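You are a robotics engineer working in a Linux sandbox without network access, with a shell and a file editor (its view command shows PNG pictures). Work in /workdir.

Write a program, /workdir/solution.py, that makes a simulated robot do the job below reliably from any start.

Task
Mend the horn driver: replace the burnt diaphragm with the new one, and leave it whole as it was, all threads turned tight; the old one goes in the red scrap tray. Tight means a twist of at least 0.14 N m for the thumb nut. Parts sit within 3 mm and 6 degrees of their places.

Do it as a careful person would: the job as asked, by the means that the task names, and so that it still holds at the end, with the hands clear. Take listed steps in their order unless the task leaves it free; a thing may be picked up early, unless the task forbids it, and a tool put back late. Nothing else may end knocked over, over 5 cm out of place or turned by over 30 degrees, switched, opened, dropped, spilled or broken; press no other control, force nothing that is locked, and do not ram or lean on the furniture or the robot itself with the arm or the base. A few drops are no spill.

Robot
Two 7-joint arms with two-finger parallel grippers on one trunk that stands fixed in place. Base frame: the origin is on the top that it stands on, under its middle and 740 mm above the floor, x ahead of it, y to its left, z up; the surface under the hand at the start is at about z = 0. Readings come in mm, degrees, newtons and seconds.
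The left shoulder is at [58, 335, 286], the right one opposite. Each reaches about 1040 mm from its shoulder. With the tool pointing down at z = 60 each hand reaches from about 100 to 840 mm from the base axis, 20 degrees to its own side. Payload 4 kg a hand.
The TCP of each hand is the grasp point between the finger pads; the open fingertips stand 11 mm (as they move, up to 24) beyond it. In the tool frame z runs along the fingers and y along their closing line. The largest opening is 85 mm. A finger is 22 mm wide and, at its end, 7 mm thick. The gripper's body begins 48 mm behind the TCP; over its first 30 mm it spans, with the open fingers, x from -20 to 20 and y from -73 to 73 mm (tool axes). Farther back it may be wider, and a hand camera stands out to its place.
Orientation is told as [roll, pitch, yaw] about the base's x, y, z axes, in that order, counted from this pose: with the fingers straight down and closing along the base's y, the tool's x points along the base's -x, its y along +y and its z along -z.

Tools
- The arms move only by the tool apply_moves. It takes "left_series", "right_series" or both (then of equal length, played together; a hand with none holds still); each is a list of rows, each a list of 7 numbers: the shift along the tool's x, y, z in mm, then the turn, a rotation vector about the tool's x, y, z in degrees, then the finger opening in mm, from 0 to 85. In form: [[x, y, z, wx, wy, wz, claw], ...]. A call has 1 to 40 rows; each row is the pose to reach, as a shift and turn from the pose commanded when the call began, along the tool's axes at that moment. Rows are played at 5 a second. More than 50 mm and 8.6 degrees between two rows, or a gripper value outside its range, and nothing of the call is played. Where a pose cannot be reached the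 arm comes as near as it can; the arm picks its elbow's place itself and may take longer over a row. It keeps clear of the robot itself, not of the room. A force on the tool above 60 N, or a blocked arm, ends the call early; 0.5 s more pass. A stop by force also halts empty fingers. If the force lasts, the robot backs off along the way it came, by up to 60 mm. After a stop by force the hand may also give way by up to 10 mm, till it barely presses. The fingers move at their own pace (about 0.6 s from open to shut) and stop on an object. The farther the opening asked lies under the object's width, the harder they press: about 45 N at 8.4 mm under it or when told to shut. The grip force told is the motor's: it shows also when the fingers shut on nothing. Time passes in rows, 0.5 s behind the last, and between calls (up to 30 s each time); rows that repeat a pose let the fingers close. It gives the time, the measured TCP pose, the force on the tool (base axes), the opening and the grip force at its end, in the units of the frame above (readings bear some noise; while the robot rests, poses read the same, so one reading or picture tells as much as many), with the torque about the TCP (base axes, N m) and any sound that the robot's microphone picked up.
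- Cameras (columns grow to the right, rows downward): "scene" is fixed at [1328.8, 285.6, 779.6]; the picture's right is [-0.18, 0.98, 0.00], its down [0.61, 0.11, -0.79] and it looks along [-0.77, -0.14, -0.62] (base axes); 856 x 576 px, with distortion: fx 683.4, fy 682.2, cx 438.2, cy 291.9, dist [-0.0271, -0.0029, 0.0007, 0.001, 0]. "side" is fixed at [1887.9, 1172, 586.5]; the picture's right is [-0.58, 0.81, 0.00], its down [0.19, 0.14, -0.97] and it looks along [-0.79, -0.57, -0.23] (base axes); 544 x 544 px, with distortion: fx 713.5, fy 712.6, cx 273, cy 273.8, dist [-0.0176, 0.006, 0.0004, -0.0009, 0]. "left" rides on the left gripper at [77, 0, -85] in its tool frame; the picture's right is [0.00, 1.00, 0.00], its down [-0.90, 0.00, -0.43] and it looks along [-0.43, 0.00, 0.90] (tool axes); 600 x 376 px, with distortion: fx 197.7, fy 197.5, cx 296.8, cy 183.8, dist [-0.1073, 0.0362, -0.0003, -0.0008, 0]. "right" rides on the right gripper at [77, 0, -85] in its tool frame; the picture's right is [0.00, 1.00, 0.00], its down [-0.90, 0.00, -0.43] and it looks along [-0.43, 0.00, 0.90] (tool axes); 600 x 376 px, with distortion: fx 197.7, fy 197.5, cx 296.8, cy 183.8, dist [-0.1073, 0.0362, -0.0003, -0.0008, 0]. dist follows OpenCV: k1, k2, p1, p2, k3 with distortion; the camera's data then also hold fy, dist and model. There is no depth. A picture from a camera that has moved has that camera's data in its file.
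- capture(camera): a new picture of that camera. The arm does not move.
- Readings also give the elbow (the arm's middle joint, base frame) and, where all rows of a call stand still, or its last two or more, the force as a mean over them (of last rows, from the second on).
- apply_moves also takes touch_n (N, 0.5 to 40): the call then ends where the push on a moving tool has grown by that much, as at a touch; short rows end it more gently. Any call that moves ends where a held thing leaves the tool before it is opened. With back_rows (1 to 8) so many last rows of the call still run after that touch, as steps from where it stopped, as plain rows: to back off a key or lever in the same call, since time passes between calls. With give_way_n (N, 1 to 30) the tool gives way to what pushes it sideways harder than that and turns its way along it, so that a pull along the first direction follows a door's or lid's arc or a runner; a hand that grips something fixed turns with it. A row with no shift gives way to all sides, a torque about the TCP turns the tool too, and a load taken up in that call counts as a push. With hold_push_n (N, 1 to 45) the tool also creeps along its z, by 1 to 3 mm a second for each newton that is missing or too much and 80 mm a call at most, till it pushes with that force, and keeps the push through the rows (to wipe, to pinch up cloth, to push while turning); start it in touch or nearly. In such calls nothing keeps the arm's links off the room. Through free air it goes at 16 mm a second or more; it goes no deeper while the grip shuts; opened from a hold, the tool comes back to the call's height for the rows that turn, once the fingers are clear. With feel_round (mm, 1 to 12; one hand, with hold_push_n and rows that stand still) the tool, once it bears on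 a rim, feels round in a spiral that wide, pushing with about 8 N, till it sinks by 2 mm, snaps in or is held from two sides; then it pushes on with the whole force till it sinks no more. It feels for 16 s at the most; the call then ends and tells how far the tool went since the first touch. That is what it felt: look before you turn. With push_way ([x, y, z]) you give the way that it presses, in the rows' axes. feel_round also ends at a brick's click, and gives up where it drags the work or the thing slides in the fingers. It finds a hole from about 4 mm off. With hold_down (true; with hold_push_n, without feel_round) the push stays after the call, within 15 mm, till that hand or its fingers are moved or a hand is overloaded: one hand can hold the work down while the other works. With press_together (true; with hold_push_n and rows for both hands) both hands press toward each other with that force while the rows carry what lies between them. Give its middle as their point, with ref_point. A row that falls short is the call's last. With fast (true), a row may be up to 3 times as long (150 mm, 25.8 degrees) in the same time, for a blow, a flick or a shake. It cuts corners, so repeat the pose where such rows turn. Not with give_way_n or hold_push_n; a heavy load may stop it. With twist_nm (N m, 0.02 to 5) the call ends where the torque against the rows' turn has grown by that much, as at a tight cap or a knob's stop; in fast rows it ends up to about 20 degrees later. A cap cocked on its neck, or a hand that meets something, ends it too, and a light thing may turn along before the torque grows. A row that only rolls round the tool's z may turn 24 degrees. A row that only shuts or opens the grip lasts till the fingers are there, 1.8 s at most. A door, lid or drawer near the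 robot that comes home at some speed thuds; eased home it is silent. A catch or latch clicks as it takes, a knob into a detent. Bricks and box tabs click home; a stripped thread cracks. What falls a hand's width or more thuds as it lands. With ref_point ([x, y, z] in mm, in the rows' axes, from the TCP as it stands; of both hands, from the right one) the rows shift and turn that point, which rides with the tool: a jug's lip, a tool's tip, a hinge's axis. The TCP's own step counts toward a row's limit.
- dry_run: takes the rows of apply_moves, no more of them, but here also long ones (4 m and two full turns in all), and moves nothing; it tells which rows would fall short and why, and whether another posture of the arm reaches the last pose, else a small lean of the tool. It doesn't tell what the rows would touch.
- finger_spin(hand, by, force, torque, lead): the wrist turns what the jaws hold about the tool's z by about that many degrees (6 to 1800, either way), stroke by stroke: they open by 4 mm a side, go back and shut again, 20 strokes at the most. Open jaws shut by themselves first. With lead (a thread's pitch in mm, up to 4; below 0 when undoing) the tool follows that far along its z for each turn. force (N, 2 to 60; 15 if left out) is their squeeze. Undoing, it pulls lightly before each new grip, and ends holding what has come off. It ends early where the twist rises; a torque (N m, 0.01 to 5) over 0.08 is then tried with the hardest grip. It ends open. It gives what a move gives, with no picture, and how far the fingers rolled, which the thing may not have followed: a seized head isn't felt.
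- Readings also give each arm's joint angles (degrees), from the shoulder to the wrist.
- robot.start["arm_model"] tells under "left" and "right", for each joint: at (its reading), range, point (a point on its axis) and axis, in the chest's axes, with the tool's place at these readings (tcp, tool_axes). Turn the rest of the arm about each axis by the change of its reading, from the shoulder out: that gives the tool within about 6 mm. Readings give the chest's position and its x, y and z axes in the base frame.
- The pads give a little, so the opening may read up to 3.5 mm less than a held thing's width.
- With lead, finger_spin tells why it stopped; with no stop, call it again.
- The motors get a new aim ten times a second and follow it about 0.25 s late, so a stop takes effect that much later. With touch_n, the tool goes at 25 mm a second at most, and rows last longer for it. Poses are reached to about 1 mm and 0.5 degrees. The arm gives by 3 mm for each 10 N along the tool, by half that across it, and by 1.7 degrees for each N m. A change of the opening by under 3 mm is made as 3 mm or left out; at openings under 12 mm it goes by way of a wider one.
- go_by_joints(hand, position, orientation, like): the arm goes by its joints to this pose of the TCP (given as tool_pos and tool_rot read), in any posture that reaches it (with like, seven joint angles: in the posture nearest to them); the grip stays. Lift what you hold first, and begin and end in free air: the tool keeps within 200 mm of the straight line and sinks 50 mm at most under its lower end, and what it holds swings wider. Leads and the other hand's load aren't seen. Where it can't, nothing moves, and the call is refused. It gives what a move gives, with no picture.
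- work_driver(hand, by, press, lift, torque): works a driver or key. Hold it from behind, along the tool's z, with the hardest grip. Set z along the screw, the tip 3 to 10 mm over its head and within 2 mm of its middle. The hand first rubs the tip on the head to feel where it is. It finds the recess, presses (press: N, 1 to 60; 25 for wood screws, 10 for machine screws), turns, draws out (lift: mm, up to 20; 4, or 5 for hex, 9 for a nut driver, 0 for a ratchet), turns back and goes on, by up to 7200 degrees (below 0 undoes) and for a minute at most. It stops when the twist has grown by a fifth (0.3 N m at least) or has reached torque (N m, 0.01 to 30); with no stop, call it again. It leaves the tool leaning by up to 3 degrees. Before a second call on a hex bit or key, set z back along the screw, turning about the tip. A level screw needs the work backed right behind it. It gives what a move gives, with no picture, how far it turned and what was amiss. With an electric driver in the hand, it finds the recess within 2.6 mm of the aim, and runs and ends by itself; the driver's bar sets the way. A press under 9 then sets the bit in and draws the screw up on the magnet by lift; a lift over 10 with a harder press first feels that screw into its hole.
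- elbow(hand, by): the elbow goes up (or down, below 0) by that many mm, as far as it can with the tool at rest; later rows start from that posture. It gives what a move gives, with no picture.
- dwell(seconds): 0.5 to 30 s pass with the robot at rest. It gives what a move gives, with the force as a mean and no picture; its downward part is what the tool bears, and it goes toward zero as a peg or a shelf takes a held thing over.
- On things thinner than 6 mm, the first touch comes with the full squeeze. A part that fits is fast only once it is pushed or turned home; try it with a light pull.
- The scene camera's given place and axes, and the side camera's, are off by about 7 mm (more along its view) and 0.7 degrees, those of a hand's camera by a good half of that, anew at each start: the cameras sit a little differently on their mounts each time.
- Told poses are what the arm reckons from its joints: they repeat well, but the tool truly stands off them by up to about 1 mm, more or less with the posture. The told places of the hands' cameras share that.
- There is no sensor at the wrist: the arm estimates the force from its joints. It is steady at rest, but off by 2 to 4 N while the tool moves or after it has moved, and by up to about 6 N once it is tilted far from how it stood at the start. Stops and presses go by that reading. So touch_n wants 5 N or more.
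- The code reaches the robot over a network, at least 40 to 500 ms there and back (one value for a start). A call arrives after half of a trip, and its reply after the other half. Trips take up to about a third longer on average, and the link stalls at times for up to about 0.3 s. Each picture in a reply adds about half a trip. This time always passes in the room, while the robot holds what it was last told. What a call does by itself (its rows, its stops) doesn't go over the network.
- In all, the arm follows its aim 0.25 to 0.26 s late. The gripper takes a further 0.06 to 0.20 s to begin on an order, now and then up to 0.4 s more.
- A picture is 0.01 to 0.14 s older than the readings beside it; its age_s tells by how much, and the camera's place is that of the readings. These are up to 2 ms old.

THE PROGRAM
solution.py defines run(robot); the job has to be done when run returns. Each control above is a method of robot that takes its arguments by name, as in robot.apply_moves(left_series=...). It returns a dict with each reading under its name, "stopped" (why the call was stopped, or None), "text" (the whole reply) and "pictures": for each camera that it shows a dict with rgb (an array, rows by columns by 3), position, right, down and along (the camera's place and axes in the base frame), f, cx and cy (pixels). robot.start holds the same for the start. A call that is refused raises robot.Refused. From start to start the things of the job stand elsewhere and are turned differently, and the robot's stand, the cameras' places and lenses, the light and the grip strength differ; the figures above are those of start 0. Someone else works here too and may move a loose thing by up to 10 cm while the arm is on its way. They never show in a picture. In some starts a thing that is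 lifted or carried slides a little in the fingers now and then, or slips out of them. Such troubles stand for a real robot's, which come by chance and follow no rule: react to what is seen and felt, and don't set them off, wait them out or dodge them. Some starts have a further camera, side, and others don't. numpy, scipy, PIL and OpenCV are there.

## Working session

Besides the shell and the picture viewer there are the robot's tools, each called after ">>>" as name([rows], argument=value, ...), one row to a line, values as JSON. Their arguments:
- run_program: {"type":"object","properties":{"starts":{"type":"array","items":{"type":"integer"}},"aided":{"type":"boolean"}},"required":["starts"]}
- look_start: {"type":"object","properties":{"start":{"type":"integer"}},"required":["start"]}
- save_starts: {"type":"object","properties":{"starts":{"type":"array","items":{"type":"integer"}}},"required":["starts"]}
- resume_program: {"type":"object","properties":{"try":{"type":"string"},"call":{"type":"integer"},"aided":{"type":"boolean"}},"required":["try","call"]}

Start 0 reads:
t: 0.0
left_tool_pos: [463.5, 592.4, 280.2]
left_tool_rot: [0.0, 0.0, 0.0]
left_force: [0.0, 0.0, 0.0]
left_wrist_torque: [0.0, 0.0, 0.0]
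left_opening: 85.3
left_grasp_force: 0.1
left_joint angles: [-16.5, 25.8, 26.3, 80.2, -11.4, 76.7, -136.9]
left_elbow: [236.0, 388.1, 664.1]
right_tool_pos: [369.7, 71.3, 358.5]
right_tool_rot: [0.1, -0.1, 0.0]
right_force: [0.0, 0.0, 0.0]
right_wrist_torque: [0.0, 0.0, 0.0]
right_opening: 85.3
right_grasp_force: 0.1
right_joint angles: [53.1, 27.1, 1.6, 61.4, -0.7, 91.3, 128.3]
right_elbow: [180.0, -180.0, 659.8]
chest position: [0.1, -0.1, 285.8]
chest axes: [[1.0, 0.0, 0.0], [0.0, 1.0, 0.0], [0.0, 0.0, 1.0]]
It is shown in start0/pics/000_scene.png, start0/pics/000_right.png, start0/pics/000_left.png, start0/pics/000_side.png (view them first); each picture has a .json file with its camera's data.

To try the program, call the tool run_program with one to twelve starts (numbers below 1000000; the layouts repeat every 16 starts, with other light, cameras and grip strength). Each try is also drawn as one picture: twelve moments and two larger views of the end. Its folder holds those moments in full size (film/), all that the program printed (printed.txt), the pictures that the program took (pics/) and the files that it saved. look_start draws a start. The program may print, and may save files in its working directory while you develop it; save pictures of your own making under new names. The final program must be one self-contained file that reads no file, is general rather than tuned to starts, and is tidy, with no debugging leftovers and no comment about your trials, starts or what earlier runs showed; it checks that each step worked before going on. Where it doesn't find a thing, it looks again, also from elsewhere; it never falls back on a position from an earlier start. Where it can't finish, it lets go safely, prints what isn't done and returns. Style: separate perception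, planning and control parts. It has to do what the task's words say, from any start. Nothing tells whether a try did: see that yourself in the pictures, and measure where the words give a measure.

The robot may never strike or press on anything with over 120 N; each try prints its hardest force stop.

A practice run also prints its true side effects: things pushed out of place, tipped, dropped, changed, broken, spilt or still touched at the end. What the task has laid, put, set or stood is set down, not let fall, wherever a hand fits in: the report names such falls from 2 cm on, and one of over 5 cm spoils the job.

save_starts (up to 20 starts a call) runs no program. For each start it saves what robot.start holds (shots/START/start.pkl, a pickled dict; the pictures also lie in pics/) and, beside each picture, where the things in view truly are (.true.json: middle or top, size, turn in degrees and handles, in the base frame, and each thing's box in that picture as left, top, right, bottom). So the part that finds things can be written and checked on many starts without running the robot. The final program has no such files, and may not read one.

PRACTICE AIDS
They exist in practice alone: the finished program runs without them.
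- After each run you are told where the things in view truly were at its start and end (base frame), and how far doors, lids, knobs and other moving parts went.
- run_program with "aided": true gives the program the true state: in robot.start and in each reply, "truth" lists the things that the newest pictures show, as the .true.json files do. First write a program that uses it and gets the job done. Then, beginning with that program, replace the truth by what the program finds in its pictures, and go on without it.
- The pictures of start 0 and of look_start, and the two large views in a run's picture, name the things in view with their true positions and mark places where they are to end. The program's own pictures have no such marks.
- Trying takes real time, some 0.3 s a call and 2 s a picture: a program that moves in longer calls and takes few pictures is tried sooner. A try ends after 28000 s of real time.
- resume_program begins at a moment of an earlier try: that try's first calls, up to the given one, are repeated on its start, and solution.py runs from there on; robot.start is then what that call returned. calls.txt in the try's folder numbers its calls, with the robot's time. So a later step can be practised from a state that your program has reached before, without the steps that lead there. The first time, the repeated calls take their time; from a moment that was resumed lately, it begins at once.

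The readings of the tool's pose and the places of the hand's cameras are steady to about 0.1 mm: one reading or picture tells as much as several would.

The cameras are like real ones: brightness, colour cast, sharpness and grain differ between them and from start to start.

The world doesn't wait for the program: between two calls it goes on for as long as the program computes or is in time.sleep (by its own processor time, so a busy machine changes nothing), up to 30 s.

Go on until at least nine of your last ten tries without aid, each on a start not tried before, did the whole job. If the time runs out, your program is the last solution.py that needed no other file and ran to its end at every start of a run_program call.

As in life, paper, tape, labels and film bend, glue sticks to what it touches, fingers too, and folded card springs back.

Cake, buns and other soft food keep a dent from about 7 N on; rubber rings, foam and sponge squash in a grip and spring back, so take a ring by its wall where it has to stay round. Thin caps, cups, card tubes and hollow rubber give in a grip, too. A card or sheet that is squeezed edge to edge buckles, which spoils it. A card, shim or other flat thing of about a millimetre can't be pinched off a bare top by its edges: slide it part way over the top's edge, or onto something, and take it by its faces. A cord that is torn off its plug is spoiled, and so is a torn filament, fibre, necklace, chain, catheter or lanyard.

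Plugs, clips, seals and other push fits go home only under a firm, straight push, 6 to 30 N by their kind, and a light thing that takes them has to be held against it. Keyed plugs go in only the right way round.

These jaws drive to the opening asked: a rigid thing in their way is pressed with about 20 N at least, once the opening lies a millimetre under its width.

```bash
cd /workdir; ls -laR . | head -50; cat start0/pics/*.json; nproc; python3 -c "import cv2, numpy, scipy; print(cv2.__version__, numpy.__version__, scipy.__version__)"
```

```text
.:
total 16
drwxr-xr-x  4 agent agent 4096 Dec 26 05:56 .
drwxr-xr-x 22 root  root  4096 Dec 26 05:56 ..
drwxr-xr-x  2 agent agent 4096 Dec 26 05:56 pics
drwxr-xr-x  3 agent agent 4096 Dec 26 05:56 start0

./pics:
total 8
drwxr-xr-x 2 agent agent 4096 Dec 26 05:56 .
drwxr-xr-x 4 agent agent 4096 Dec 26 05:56 ..

./start0:
total 12
drwxr-xr-x 3 agent agent 4096 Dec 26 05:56 .
drwxr-xr-x 4 agent agent 4096 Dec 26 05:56 ..
drwxr-xr-x 2 agent agent 4096 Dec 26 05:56 pics

./start0/pics:
total 1896
drwxr-xr-x 2 agent agent   4096 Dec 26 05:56 .
drwxr-xr-x 3 agent agent   4096 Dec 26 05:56 ..
-rw-r--r-- 1 agent agent    269 Jan  1  1970 000_left.json
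-rw-r--r-- 1 agent agent 359327 Jan  1  1970 000_left.png
-rw-r--r-- 1 agent agent    272 Jan  1  1970 000_right.json
-rw-r--r-- 1 agent agent 339025 Jan  1  1970 000_right.png
-rw-r--r-- 1 agent agent    274 Jan  1  1970 000_scene.json
-rw-r--r-- 1 agent agent 746271 Jan  1  1970 000_scene.png
-rw-r--r-- 1 agent agent    274 Jan  1  1970 000_side.json
-rw-r--r-- 1 agent agent 464678 Jan  1  1970 000_side.png
{"position": [386.4, 592.5, 364.7], "right": [-0.0007, 1.0, 0.0], "down": [0.9031, 0.0006, 0.4295], "along": [0.4295, 0.0004, -0.9031], "f": 197.7, "cx": 296.8, "cy": 183.8, "fy": 197.5, "dist": [-0.1073, 0.0362, -0.0003, -0.0008, 0], "model": "radial", "age_s": 0.035}{"position": [292.4, 71.4, 443.1], "right": [-0.0004, 1.0, 0.0013], "down": [0.9024, -0.0001, 0.4308], "along": [0.4308, 0.0013, -0.9024], "f": 197.7, "cx": 296.8, "cy": 183.8, "fy": 197.5, "dist": [-0.1073, 0.0362, -0.0003, -0.0008, 0], "model": "radial", "age_s": 0.037}{"position": [1328.8, 285.6, 779.6], "right": [-0.1798, 0.9837, 0.0], "down": [0.6068, 0.1109, -0.7871], "along": [-0.7743, -0.1415, -0.6168], "f": 683.4, "cx": 438.2, "cy": 291.9, "fy": 682.2, "dist": [-0.0271, -0.0029, 0.0007, 0.001, 0], "model": "radial", "age_s": 0.081}{"position": [1887.9, 1172.0, 586.5], "right": [-0.5842, 0.8116, 0.0], "down": [0.1889, 0.1359, -0.9725], "along": [-0.7893, -0.5681, -0.2327], "f": 713.5, "cx": 273.0, "cy": 273.8, "fy": 712.6, "dist": [-0.0176, 0.006, 0.0004, -0.0009, 0], "model": "radial", "age_s": 0.11}2
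4.12.0 2.3.5 1.16.1
```

View /workdir/start0/pics/000_scene.png

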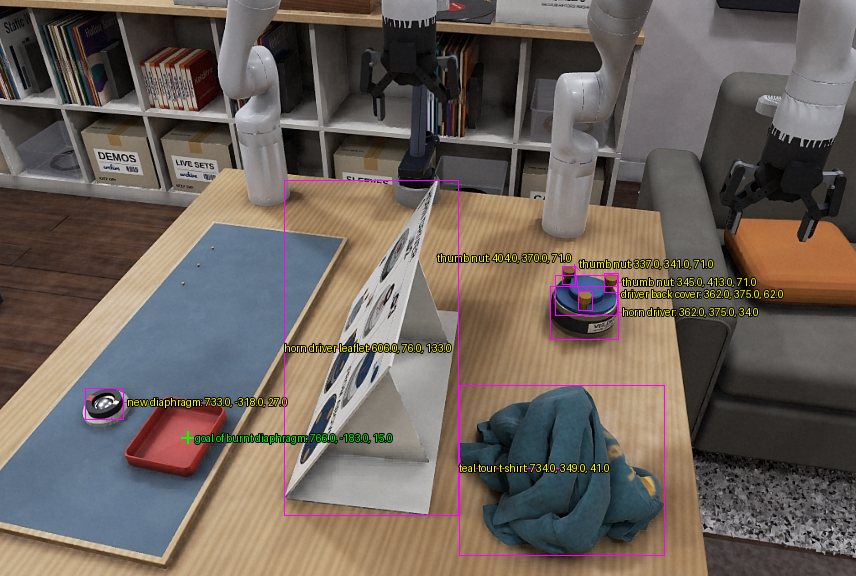

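View /workdir/start0/pics/000_right.png

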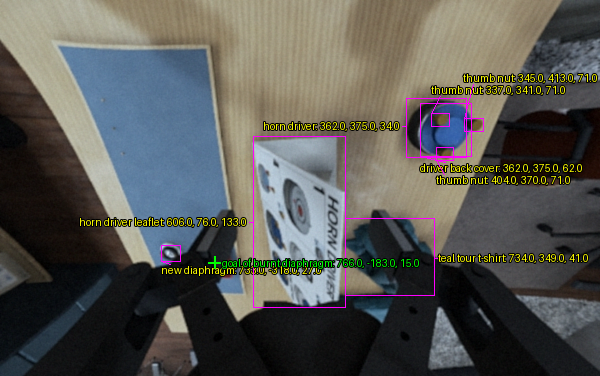

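View /workdir/start0/pics/000_left.png

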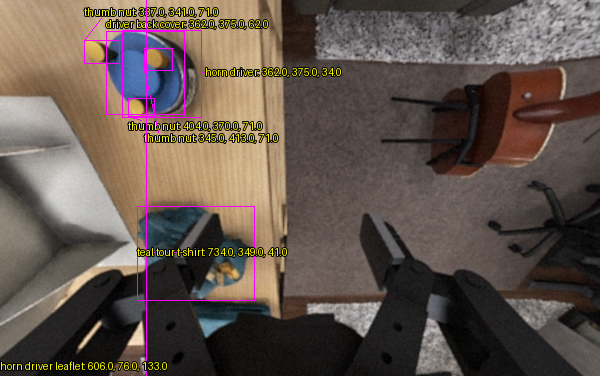

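View /workdir/start0/pics/000_side.png

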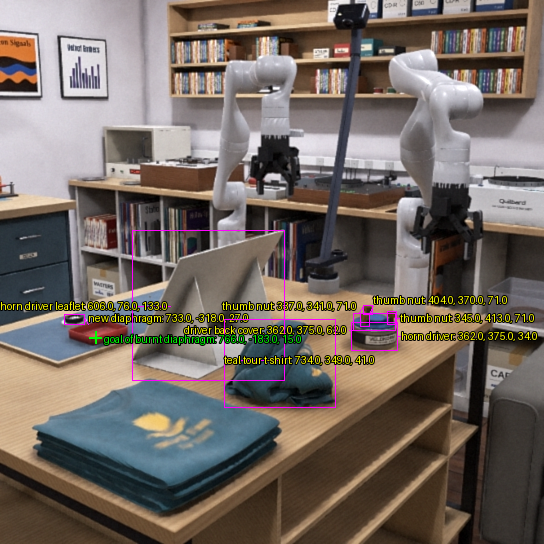

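>>> save_starts(starts=[0,1,2,3,4,5,6,7,8,9,10,11,12,13,14,15])

```text
shots/0: start.pkl, pics/000_scene.true.json, pics/000_right.true.json, pics/000_left.true.json, pics/000_side.true.json
shots/1: start.pkl, pics/000_scene.true.json, pics/000_right.true.json, pics/000_left.true.json, pics/000_side.true.json
shots/2: start.pkl, pics/000_scene.true.json, pics/000_right.true.json, pics/000_left.true.json, pics/000_side.true.json
shots/3: start.pkl, pics/000_scene.true.json, pics/000_right.true.json, pics/000_left.true.json, pics/000_side.true.json
shots/4: start.pkl, pics/000_scene.true.json, pics/000_right.true.json, pics/000_left.true.json, pics/000_side.true.json
shots/5: start.pkl, pics/000_scene.true.json, pics/000_right.true.json, pics/000_left.true.json, pics/000_side.true.json
shots/6: start.pkl, pics/000_scene.true.json, pics/000_right.true.json, pics/000_left.true.json, pics/000_side.true.json
shots/7: start.pkl, pics/000_scene.true.json, pics/000_right.true.json, pics/000_left.true.json, pics/000_side.true.json
shots/8: start.pkl, pics/000_scene.true.json, pics/000_right.true.json, pics/000_left.true.json, pics/000_side.true.json
shots/9: start.pkl, pics/000_scene.true.json, pics/000_right.true.json, pics/000_left.true.json, pics/000_side.true.json
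shots/10: start.pkl, pics/000_scene.true.json, pics/000_right.true.json, pics/000_left.true.json, pics/000_side.true.json
shots/11: start.pkl, pics/000_scene.true.json, pics/000_right.true.json, pics/000_left.true.json, pics/000_side.true.json
shots/12: start.pkl, pics/000_scene.true.json, pics/000_right.true.json, pics/000_left.true.json, pics/000_side.true.json
shots/13: start.pkl, pics/000_scene.true.json, pics/000_right.true.json, pics/000_left.true.json, pics/000_side.true.json
shots/14: start.pkl, pics/000_scene.true.json, pics/000_right.true.json, pics/000_left.true.json, pics/000_side.true.json
shots/15: start.pkl, pics/000_scene.true.json, pics/000_right.true.json, pics/000_left.true.json, pics/000_side.true.json
```

```bash
cd /workdir; ls shots/0 shots/0/pics; cat shots/0/pics/000_scene.true.json; echo; cat shots/0/pics/000_left.true.json; echo; python3 -c "
import pickle
d=pickle.load(open('shots/0/start.pkl','rb'))
for k,v in d.items():
    if k=='pictures':
        for c,p in v.items():
            print(c,{a:(b.shape if hasattr(b,'shape') else b) for a,b in p.items()})
    else: print(k,':',v)
"
```

```text
shots/0:
pics
start.pkl

shots/0/pics:
000_left.json
000_left.png
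000_left.true.json
000_right.json
000_right.png
000_right.true.json
000_scene.json
000_scene.png
000_scene.true.json
000_side.json
000_side.png
000_side.true.json
{"time_s": 0.0, "things": [{"name": "horn driver", "centre": [362.0, 375.0, 34.0], "size": [115.0, 115.0, 67.0], "yaw": 144.0, "tilt": 0, "foot_top_z": [0.0, 67.0], "box": [550, 286, 618, 339]}, {"name": "new diaphragm", "centre": [733.0, -318.0, 27.0], "size": [50.0, 50.0, 13.0], "yaw": -1.0, "tilt": 0, "foot_top_z": [20.0, 33.0], "box": [85, 388, 123, 419]}, {"name": "driver back cover", "centre": [362.0, 375.0, 62.0], "size": [104.0, 104.0, 19.0], "yaw": 144.0, "tilt": 0, "foot_top_z": [52.0, 71.0], "box": [555, 275, 617, 315]}, {"name": "thumb nut", "centre": [337.0, 341.0, 71.0], "size": [22.0, 22.0, 28.0], "yaw": 144.0, "tilt": 0, "foot_top_z": [57.0, 85.0], "box": [562, 266, 575, 284]}, {"name": "thumb nut", "centre": [404.0, 370.0, 71.0], "size": [22.0, 22.0, 28.0], "yaw": 144.0, "tilt": 0, "foot_top_z": [57.0, 85.0], "box": [578, 291, 592, 310]}, {"name": "thumb nut", "centre": [345.0, 413.0, 71.0], "size": [22.0, 22.0, 28.0], "yaw": 144.0, "tilt": 0, "foot_top_z": [57.0, 85.0], "box": [604, 273, 618, 292]}, {"name": "red scrap tray", "top": [766.0, -183.0, 15.0], "size": [104.0, 90.0], "yaw": -2.0}, {"name": "horn driver leaflet", "centre": [606.0, 76.0, 133.0], "size": [420.0, 193.0, 265.0], "yaw": 4.0, "tilt": 0, "foot_top_z": [0.0, 265.0], "box": [284, 180, 458, 515]}, {"name": "teal tour t-shirt", "centre": [734.0, 349.0, 41.0], "corners": [[735.0, 489.0, 2.0], [615.0, 354.0, 7.0], [692.0, 209.0, 12.0], [847.0, 334.0, 29.0]], "top_z": 141.0, "own_corners": [[690.0, 213.0, 2.0], [716.0, 349.0, 1.0], [811.0, 263.0, 3.0], [655.0, 279.0, 1.0]], "lies_open": 0.13, "neck": [743.0, 488.0, 9.0], "box": [459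, 385, 664, 555]}]}
{"time_s": 0.0, "things": [{"name": "horn driver", "centre": [362.0, 375.0, 34.0], "size": [115.0, 115.0, 67.0], "yaw": 144.0, "tilt": 0, "foot_top_z": [0.0, 67.0], "box": [122, 30, 201, 117]}, {"name": "new diaphragm", "centre": [733.0, -318.0, 27.0], "size": [50.0, 50.0, 13.0], "yaw": -1.0, "tilt": 0, "foot_top_z": [20.0, 33.0]}, {"name": "driver back cover", "centre": [362.0, 375.0, 62.0], "size": [104.0, 104.0, 19.0], "yaw": 144.0, "tilt": 0, "foot_top_z": [52.0, 71.0], "box": [106, 31, 184, 114]}, {"name": "thumb nut", "centre": [337.0, 341.0, 71.0], "size": [22.0, 22.0, 28.0], "yaw": 144.0, "tilt": 0, "foot_top_z": [57.0, 85.0], "box": [84, 40, 119, 63]}, {"name": "thumb nut", "centre": [404.0, 370.0, 71.0], "size": [22.0, 22.0, 28.0], "yaw": 144.0, "tilt": 0, "foot_top_z": [57.0, 85.0], "box": [128, 98, 154, 116]}, {"name": "thumb nut", "centre": [345.0, 413.0, 71.0], "size": [22.0, 22.0, 28.0], "yaw": 144.0, "tilt": 0, "foot_top_z": [57.0, 85.0], "box": [144, 48, 172, 70]}, {"name": "red scrap tray", "top": [766.0, -183.0, 15.0], "size": [104.0, 90.0], "yaw": -2.0}, {"name": "horn driver leaflet", "centre": [606.0, 76.0, 133.0], "size": [420.0, 193.0, 265.0], "yaw": 4.0, "tilt": 0, "foot_top_z": [0.0, 265.0], "box": [-1058, -9, 146, 791]}, {"name": "teal tour t-shirt", "centre": [734.0, 349.0, 41.0], "corners": [[735.0, 489.0, 2.0], [615.0, 354.0, 7.0], [692.0, 209.0, 12.0], [847.0, 334.0, 29.0]], "top_z": 141.0, "own_corners": [[690.0, 213.0, 2.0], [716.0, 349.0, 1.0], [811.0, 263.0, 3.0], [655.0, 279.0, 1.0]], "lies_open": 0.13, "neck": [743.0, 488.0, 9.0], "box": [137, 206, 254, 300]}]}
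stopped : None
text : t: 0.0
left_tool_pos: [463.5, 592.4, 280.2]
left_tool_rot: [0.0, 0.0, 0.0]
left_force: [0.0, 0.0, 0.0]
left_wrist_torque: [0.0, 0.0, 0.0]
left_opening: 85.3
left_grasp_force: 0.1
left_joint angles: [-16.5, 25.8, 26.3, 80.2, -11.4, 76.7, -136.9]
left_elbow: [236.0, 388.1, 664.1]
right_tool_pos: [369.7, 71.3, 358.5]
right_tool_rot: [0.1, -0.1, 0.0]
right_force: [0.0, 0.0, 0.0]
right_wrist_torque: [0.0, 0.0, 0.0]
right_opening: 85.3
right_grasp_force: 0.1
right_joint angles: [53.1, 27.1, 1.6, 61.4, -0.7, 91.3, 128.3]
right_elbow: [180.0, -180.0, 659.8]
chest position: [0.1, -0.1, 285.8]
chest axes: [[1.0, 0.0, 0.0], [0.0, 1.0, 0.0], [0.0, 0.0, 1.0]]
t : 0.0
left_tool_pos : [463.5, 592.4, 280.2]
left_tool_rot : [0.0, 0.0, 0.0]
left_force : [0.0, 0.0, 0.0]
left_wrist_torque : [0.0, 0.0, 0.0]
left_opening : 85.3
left_grasp_force : 0.1
left_joint angles : [-16.5, 25.8, 26.3, 80.2, -11.4, 76.7, -136.9]
left_elbow : [236.0, 388.1, 664.1]
right_tool_pos : [369.7, 71.3, 358.5]
right_tool_rot : [0.1, -0.1, 0.0]
right_force : [0.0, 0.0, 0.0]
right_wrist_torque : [0.0, 0.0, 0.0]
right_opening : 85.3
right_grasp_force : 0.1
right_joint angles : [53.1, 27.1, 1.6, 61.4, -0.7, 91.3, 128.3]
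right_elbow : [180.0, -180.0, 659.8]
chest position : [0.1, -0.1, 285.8]
chest axes : [[1.0, 0.0, 0.0], [0.0, 1.0, 0.0], [0.0, 0.0, 1.0]]
scene {'position': (3,), 'right': (3,), 'down': (3,), 'along': (3,), 'f': 683.4, 'cx': 438.2, 'cy': 291.9, 'fy': 682.2, 'dist': (5,), 'model': 'radial', 'age_s': 0.081, 'rgb': (576, 856, 3)}
right {'position': (3,), 'right': (3,), 'down': (3,), 'along': (3,), 'f': 197.7, 'cx': 296.8, 'cy': 183.8, 'fy': 197.5, 'dist': (5,), 'model': 'radial', 'age_s': 0.037, 'rgb': (376, 600, 3)}
left {'position': (3,), 'right': (3,), 'down': (3,), 'along': (3,), 'f': 197.7, 'cx': 296.8, 'cy': 183.8, 'fy': 197.5, 'dist': (5,), 'model': 'radial', 'age_s': 0.035, 'rgb': (376, 600, 3)}
side {'position': (3,), 'right': (3,), 'down': (3,), 'along': (3,), 'f': 713.5, 'cx': 273.0, 'cy': 273.8, 'fy': 712.6, 'dist': (5,), 'model': 'radial', 'age_s': 0.11, 'rgb': (544, 544, 3)}
arm_model : {'left': {'at': [-16.48, 25.76, 26.31, 80.18, -11.42, 76.68, -136.86], 'range': [[-175.0, 175.0], [-126.0, 126.0], [-175.0, 175.0], [2.0, 145.0], [-175.0, 175.0], [-117.0, 117.0], [-175.0, 175.0]], 'point': [[60.0, 330.0, -128.3], [58.5, 335.2, 0.0], [144.4, 367.2, 189.5], [236.1, 388.4, 377.7], [388.1, 522.3, 328.5], [463.5, 592.7, 304.1], [463.6, 592.6, 136.7]], 'axis': [[0.0, 0.0, -1.0], [-0.2837, 0.9589, 0.0], [0.4168, 0.1233, 0.9006], [-0.6371, 0.7464, 0.1926], [0.71, 0.6655, -0.2303], [-0.6839, 0.7296, 0.0], [0.0001, 0.0001, -1.0]], 'slides': [False, False, False, False, False, False, False], 'tcp': [463.6, 592.6, -5.4], 'tool_axes': [[-1.0, -0.0001, -0.0001], [-0.0001, 1.0, 0.0001], [0.0001, 0.0001, -1.0]]}, 'right': {'at': [53.11, 27.12, 1.64, 61.44, -0.74, 91.35, 128.35], 'range': [[-175.0, 175.0], [-126.0, 126.0], [-175.0, 175.0], [2.0, 145.0], [-175.0, 175.0], [-117.0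, 117.0], [-175.0, 175.0]], 'point': [[60.0, -330.0, -128.3], [64.3, -333.2, 0.0], [127.0, -260.3, 187.3], [179.6, -179.7, 374.4], [303.8, -12.3, 379.6], [369.4, 70.9, 382.3], [369.4, 71.2, 214.8]], 'axis': [[0.0, 0.0, 1.0], [-0.7997, 0.6003, 0.0], [-0.2737, -0.3646, -0.89], [-0.7841, 0.6205, -0.0131], [-0.6201, -0.7841, -0.0251], [-0.7844, 0.6203, -0.0001], [-0.0011, -0.0012, 1.0]], 'slides': [False, False, False, False, False, False, False], 'tcp': [369.6, 71.4, 72.8], 'tool_axes': [[-1.0, -0.0001, -0.0011], [-0.0001, 1.0, 0.0012], [0.0011, 0.0012, -1.0]]}}
```

```bash
cd /workdir; python3 -c "
import pickle,numpy as np,cv2
for g in range(4):
    ims=[]
    for s in range(g*4,g*4+4):
        d=pickle.load(open(f'shots/{s}/start.pkl','rb'))
        im=d['pictures']['scene']['rgb'][:,:,::-1].copy()
        print(s,im.shape,list(d['pictures']),d['pictures']['scene']['position'],d['left_tool_pos'],d['right_tool_pos'],d['left_tool_rot'],d['right_tool_rot'], d['chest position'])
        im=cv2.resize(im,(856,576))
        cv2.putText(im,str(s),(10,30),0,1,(0,255,0),2)
        ims.append(im)
    cv2.imwrite(f'/tmp/sc{g}.png',np.vstack([np.hstack(ims[:2]),np.hstack(ims[2:])]))
"
```

```text
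0 (576, 856, 3) ['scene', 'right', 'left', 'side'] [1328.8  285.6  779.6] [463.5, 592.4, 280.2] [369.7, 71.3, 358.5] [0.0, 0.0, 0.0] [0.1, -0.1, 0.0] [0.1, -0.1, 285.8]
1 (576, 856, 3) ['scene', 'right', 'left', 'side'] [1162.4  498.1  745.4] [399.9, 368.0, 303.4] [375.2, 22.1, 303.2] [0.0, -0.1, 0.1] [0.0, 0.0, 0.1] [0.0, -0.1, 285.6]
2 (576, 856, 3) ['scene', 'right', 'left', 'side'] [1225.7  973.5  967.4] [508.1, 524.8, 282.0] [375.5, 19.0, 342.5] [0.1, 0.0, -0.1] [0.0, 0.0, 0.0] [-0.0, -0.0, 285.9]
3 (576, 856, 3) ['scene', 'right', 'left', 'side'] [1127.6  466.4  887.7] [458.8, 427.3, 278.3] [374.1, 39.2, 304.5] [0.0, 0.0, 0.0] [0.0, 0.0, 0.0] [-0.0, 0.0, 285.9]
4 (576, 856, 3) ['scene', 'right', 'left', 'side'] [1263.   392.   736.2] [448.2, 526.1, 293.3] [376.0, -3.9, 301.0] [0.0, 0.0, 0.0] [0.1, 0.0, 0.0] [0.1, -0.0, 285.9]
5 (576, 856, 3) ['scene', 'right', 'left', 'side'] [1238.6  551.8  706.1] [397.0, 485.2, 341.4] [376.2, 4.0, 288.5] [-0.1, 0.0, 0.1] [0.0, 0.0, 0.0] [0.0, 0.1, 285.7]
6 (576, 856, 3) ['scene', 'right', 'left', 'side'] [1265.8  744.9  976.8] [551.6, 452.7, 274.1] [372.8, -47.5, 347.2] [0.0, 0.0, 0.0] [0.0, 0.0, 0.0] [-0.1, -0.0, 285.8]
7 (576, 856, 3) ['scene', 'right', 'left', 'side'] [1385.7  848.   924.2] [415.2, 627.8, 306.0] [375.1, 24.5, 331.0] [0.0, 0.0, 0.0] [-0.1, 0.0, 0.0] [-0.1, 0.1, 285.8]
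8 (576, 856, 3) ['scene', 'right', 'left', 'side'] [1567.2  688.6  819.2] [464.8, 553.7, 257.7] [375.6, -18.6, 274.2] [0.0, 0.0, 0.0] [-0.1, 0.0, 0.0] [0.0, 0.1, 285.6]
9 (576, 856, 3) ['scene', 'right', 'left', 'side'] [ 997.7 -244.8  962.2] [504.2, 397.1, 315.5] [374.2, -43.0, 302.0] [0.0, 0.0, 0.0] [0.0, -0.1, -0.1] [-0.2, -0.1, 285.8]
10 (576, 856, 3) ['scene', 'right', 'left', 'side'] [1091.5  523.4  902.6] [372.9, 491.1, 348.8] [374.5, 35.0, 292.5] [-0.1, 0.1, -0.1] [0.0, 0.0, 0.0] [-0.1, 0.1, 285.8]
11 (576, 856, 3) ['scene', 'right', 'left', 'side'] [1147.6  735.3  759.8] [374.1, 450.9, 312.9] [369.4, 72.3, 343.7] [0.0, 0.1, 0.1] [0.0, 0.0, 0.0] [0.0, 0.1, 285.7]
12 (576, 856, 3) ['scene', 'right', 'left', 'side'] [1410.7  195.1 1201. ] [440.9, 610.0, 318.0] [376.1, 23.8, 320.6] [0.0, -0.1, 0.1] [0.0, -0.1, 0.0] [0.1, 0.1, 285.7]
13 (576, 856, 3) ['scene', 'right', 'left', 'side'] [  9.9 670.2 682.6] [357.1, 515.5, 347.7] [375.1, 21.1, 285.0] [0.0, 0.0, -0.1] [0.1, 0.0, 0.0] [0.1, 0.1, 286.0]
14 (576, 856, 3) ['scene', 'right', 'left', 'side'] [ 55.5 618.9 842.2] [439.7, 453.0, 340.9] [375.9, 6.4, 343.5] [-0.1, 0.1, 0.0] [0.0, 0.0, 0.0] [-0.1, -0.2, 285.7]
15 (576, 856, 3) ['scene', 'right', 'left', 'side'] [-82.9 683.2 706.2] [423.3, 537.7, 318.7] [376.4, 7.9, 362.6] [0.0, 0.0, 0.0] [0.1, 0.0, -0.1] [0.1, 0.1, 285.9]
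```

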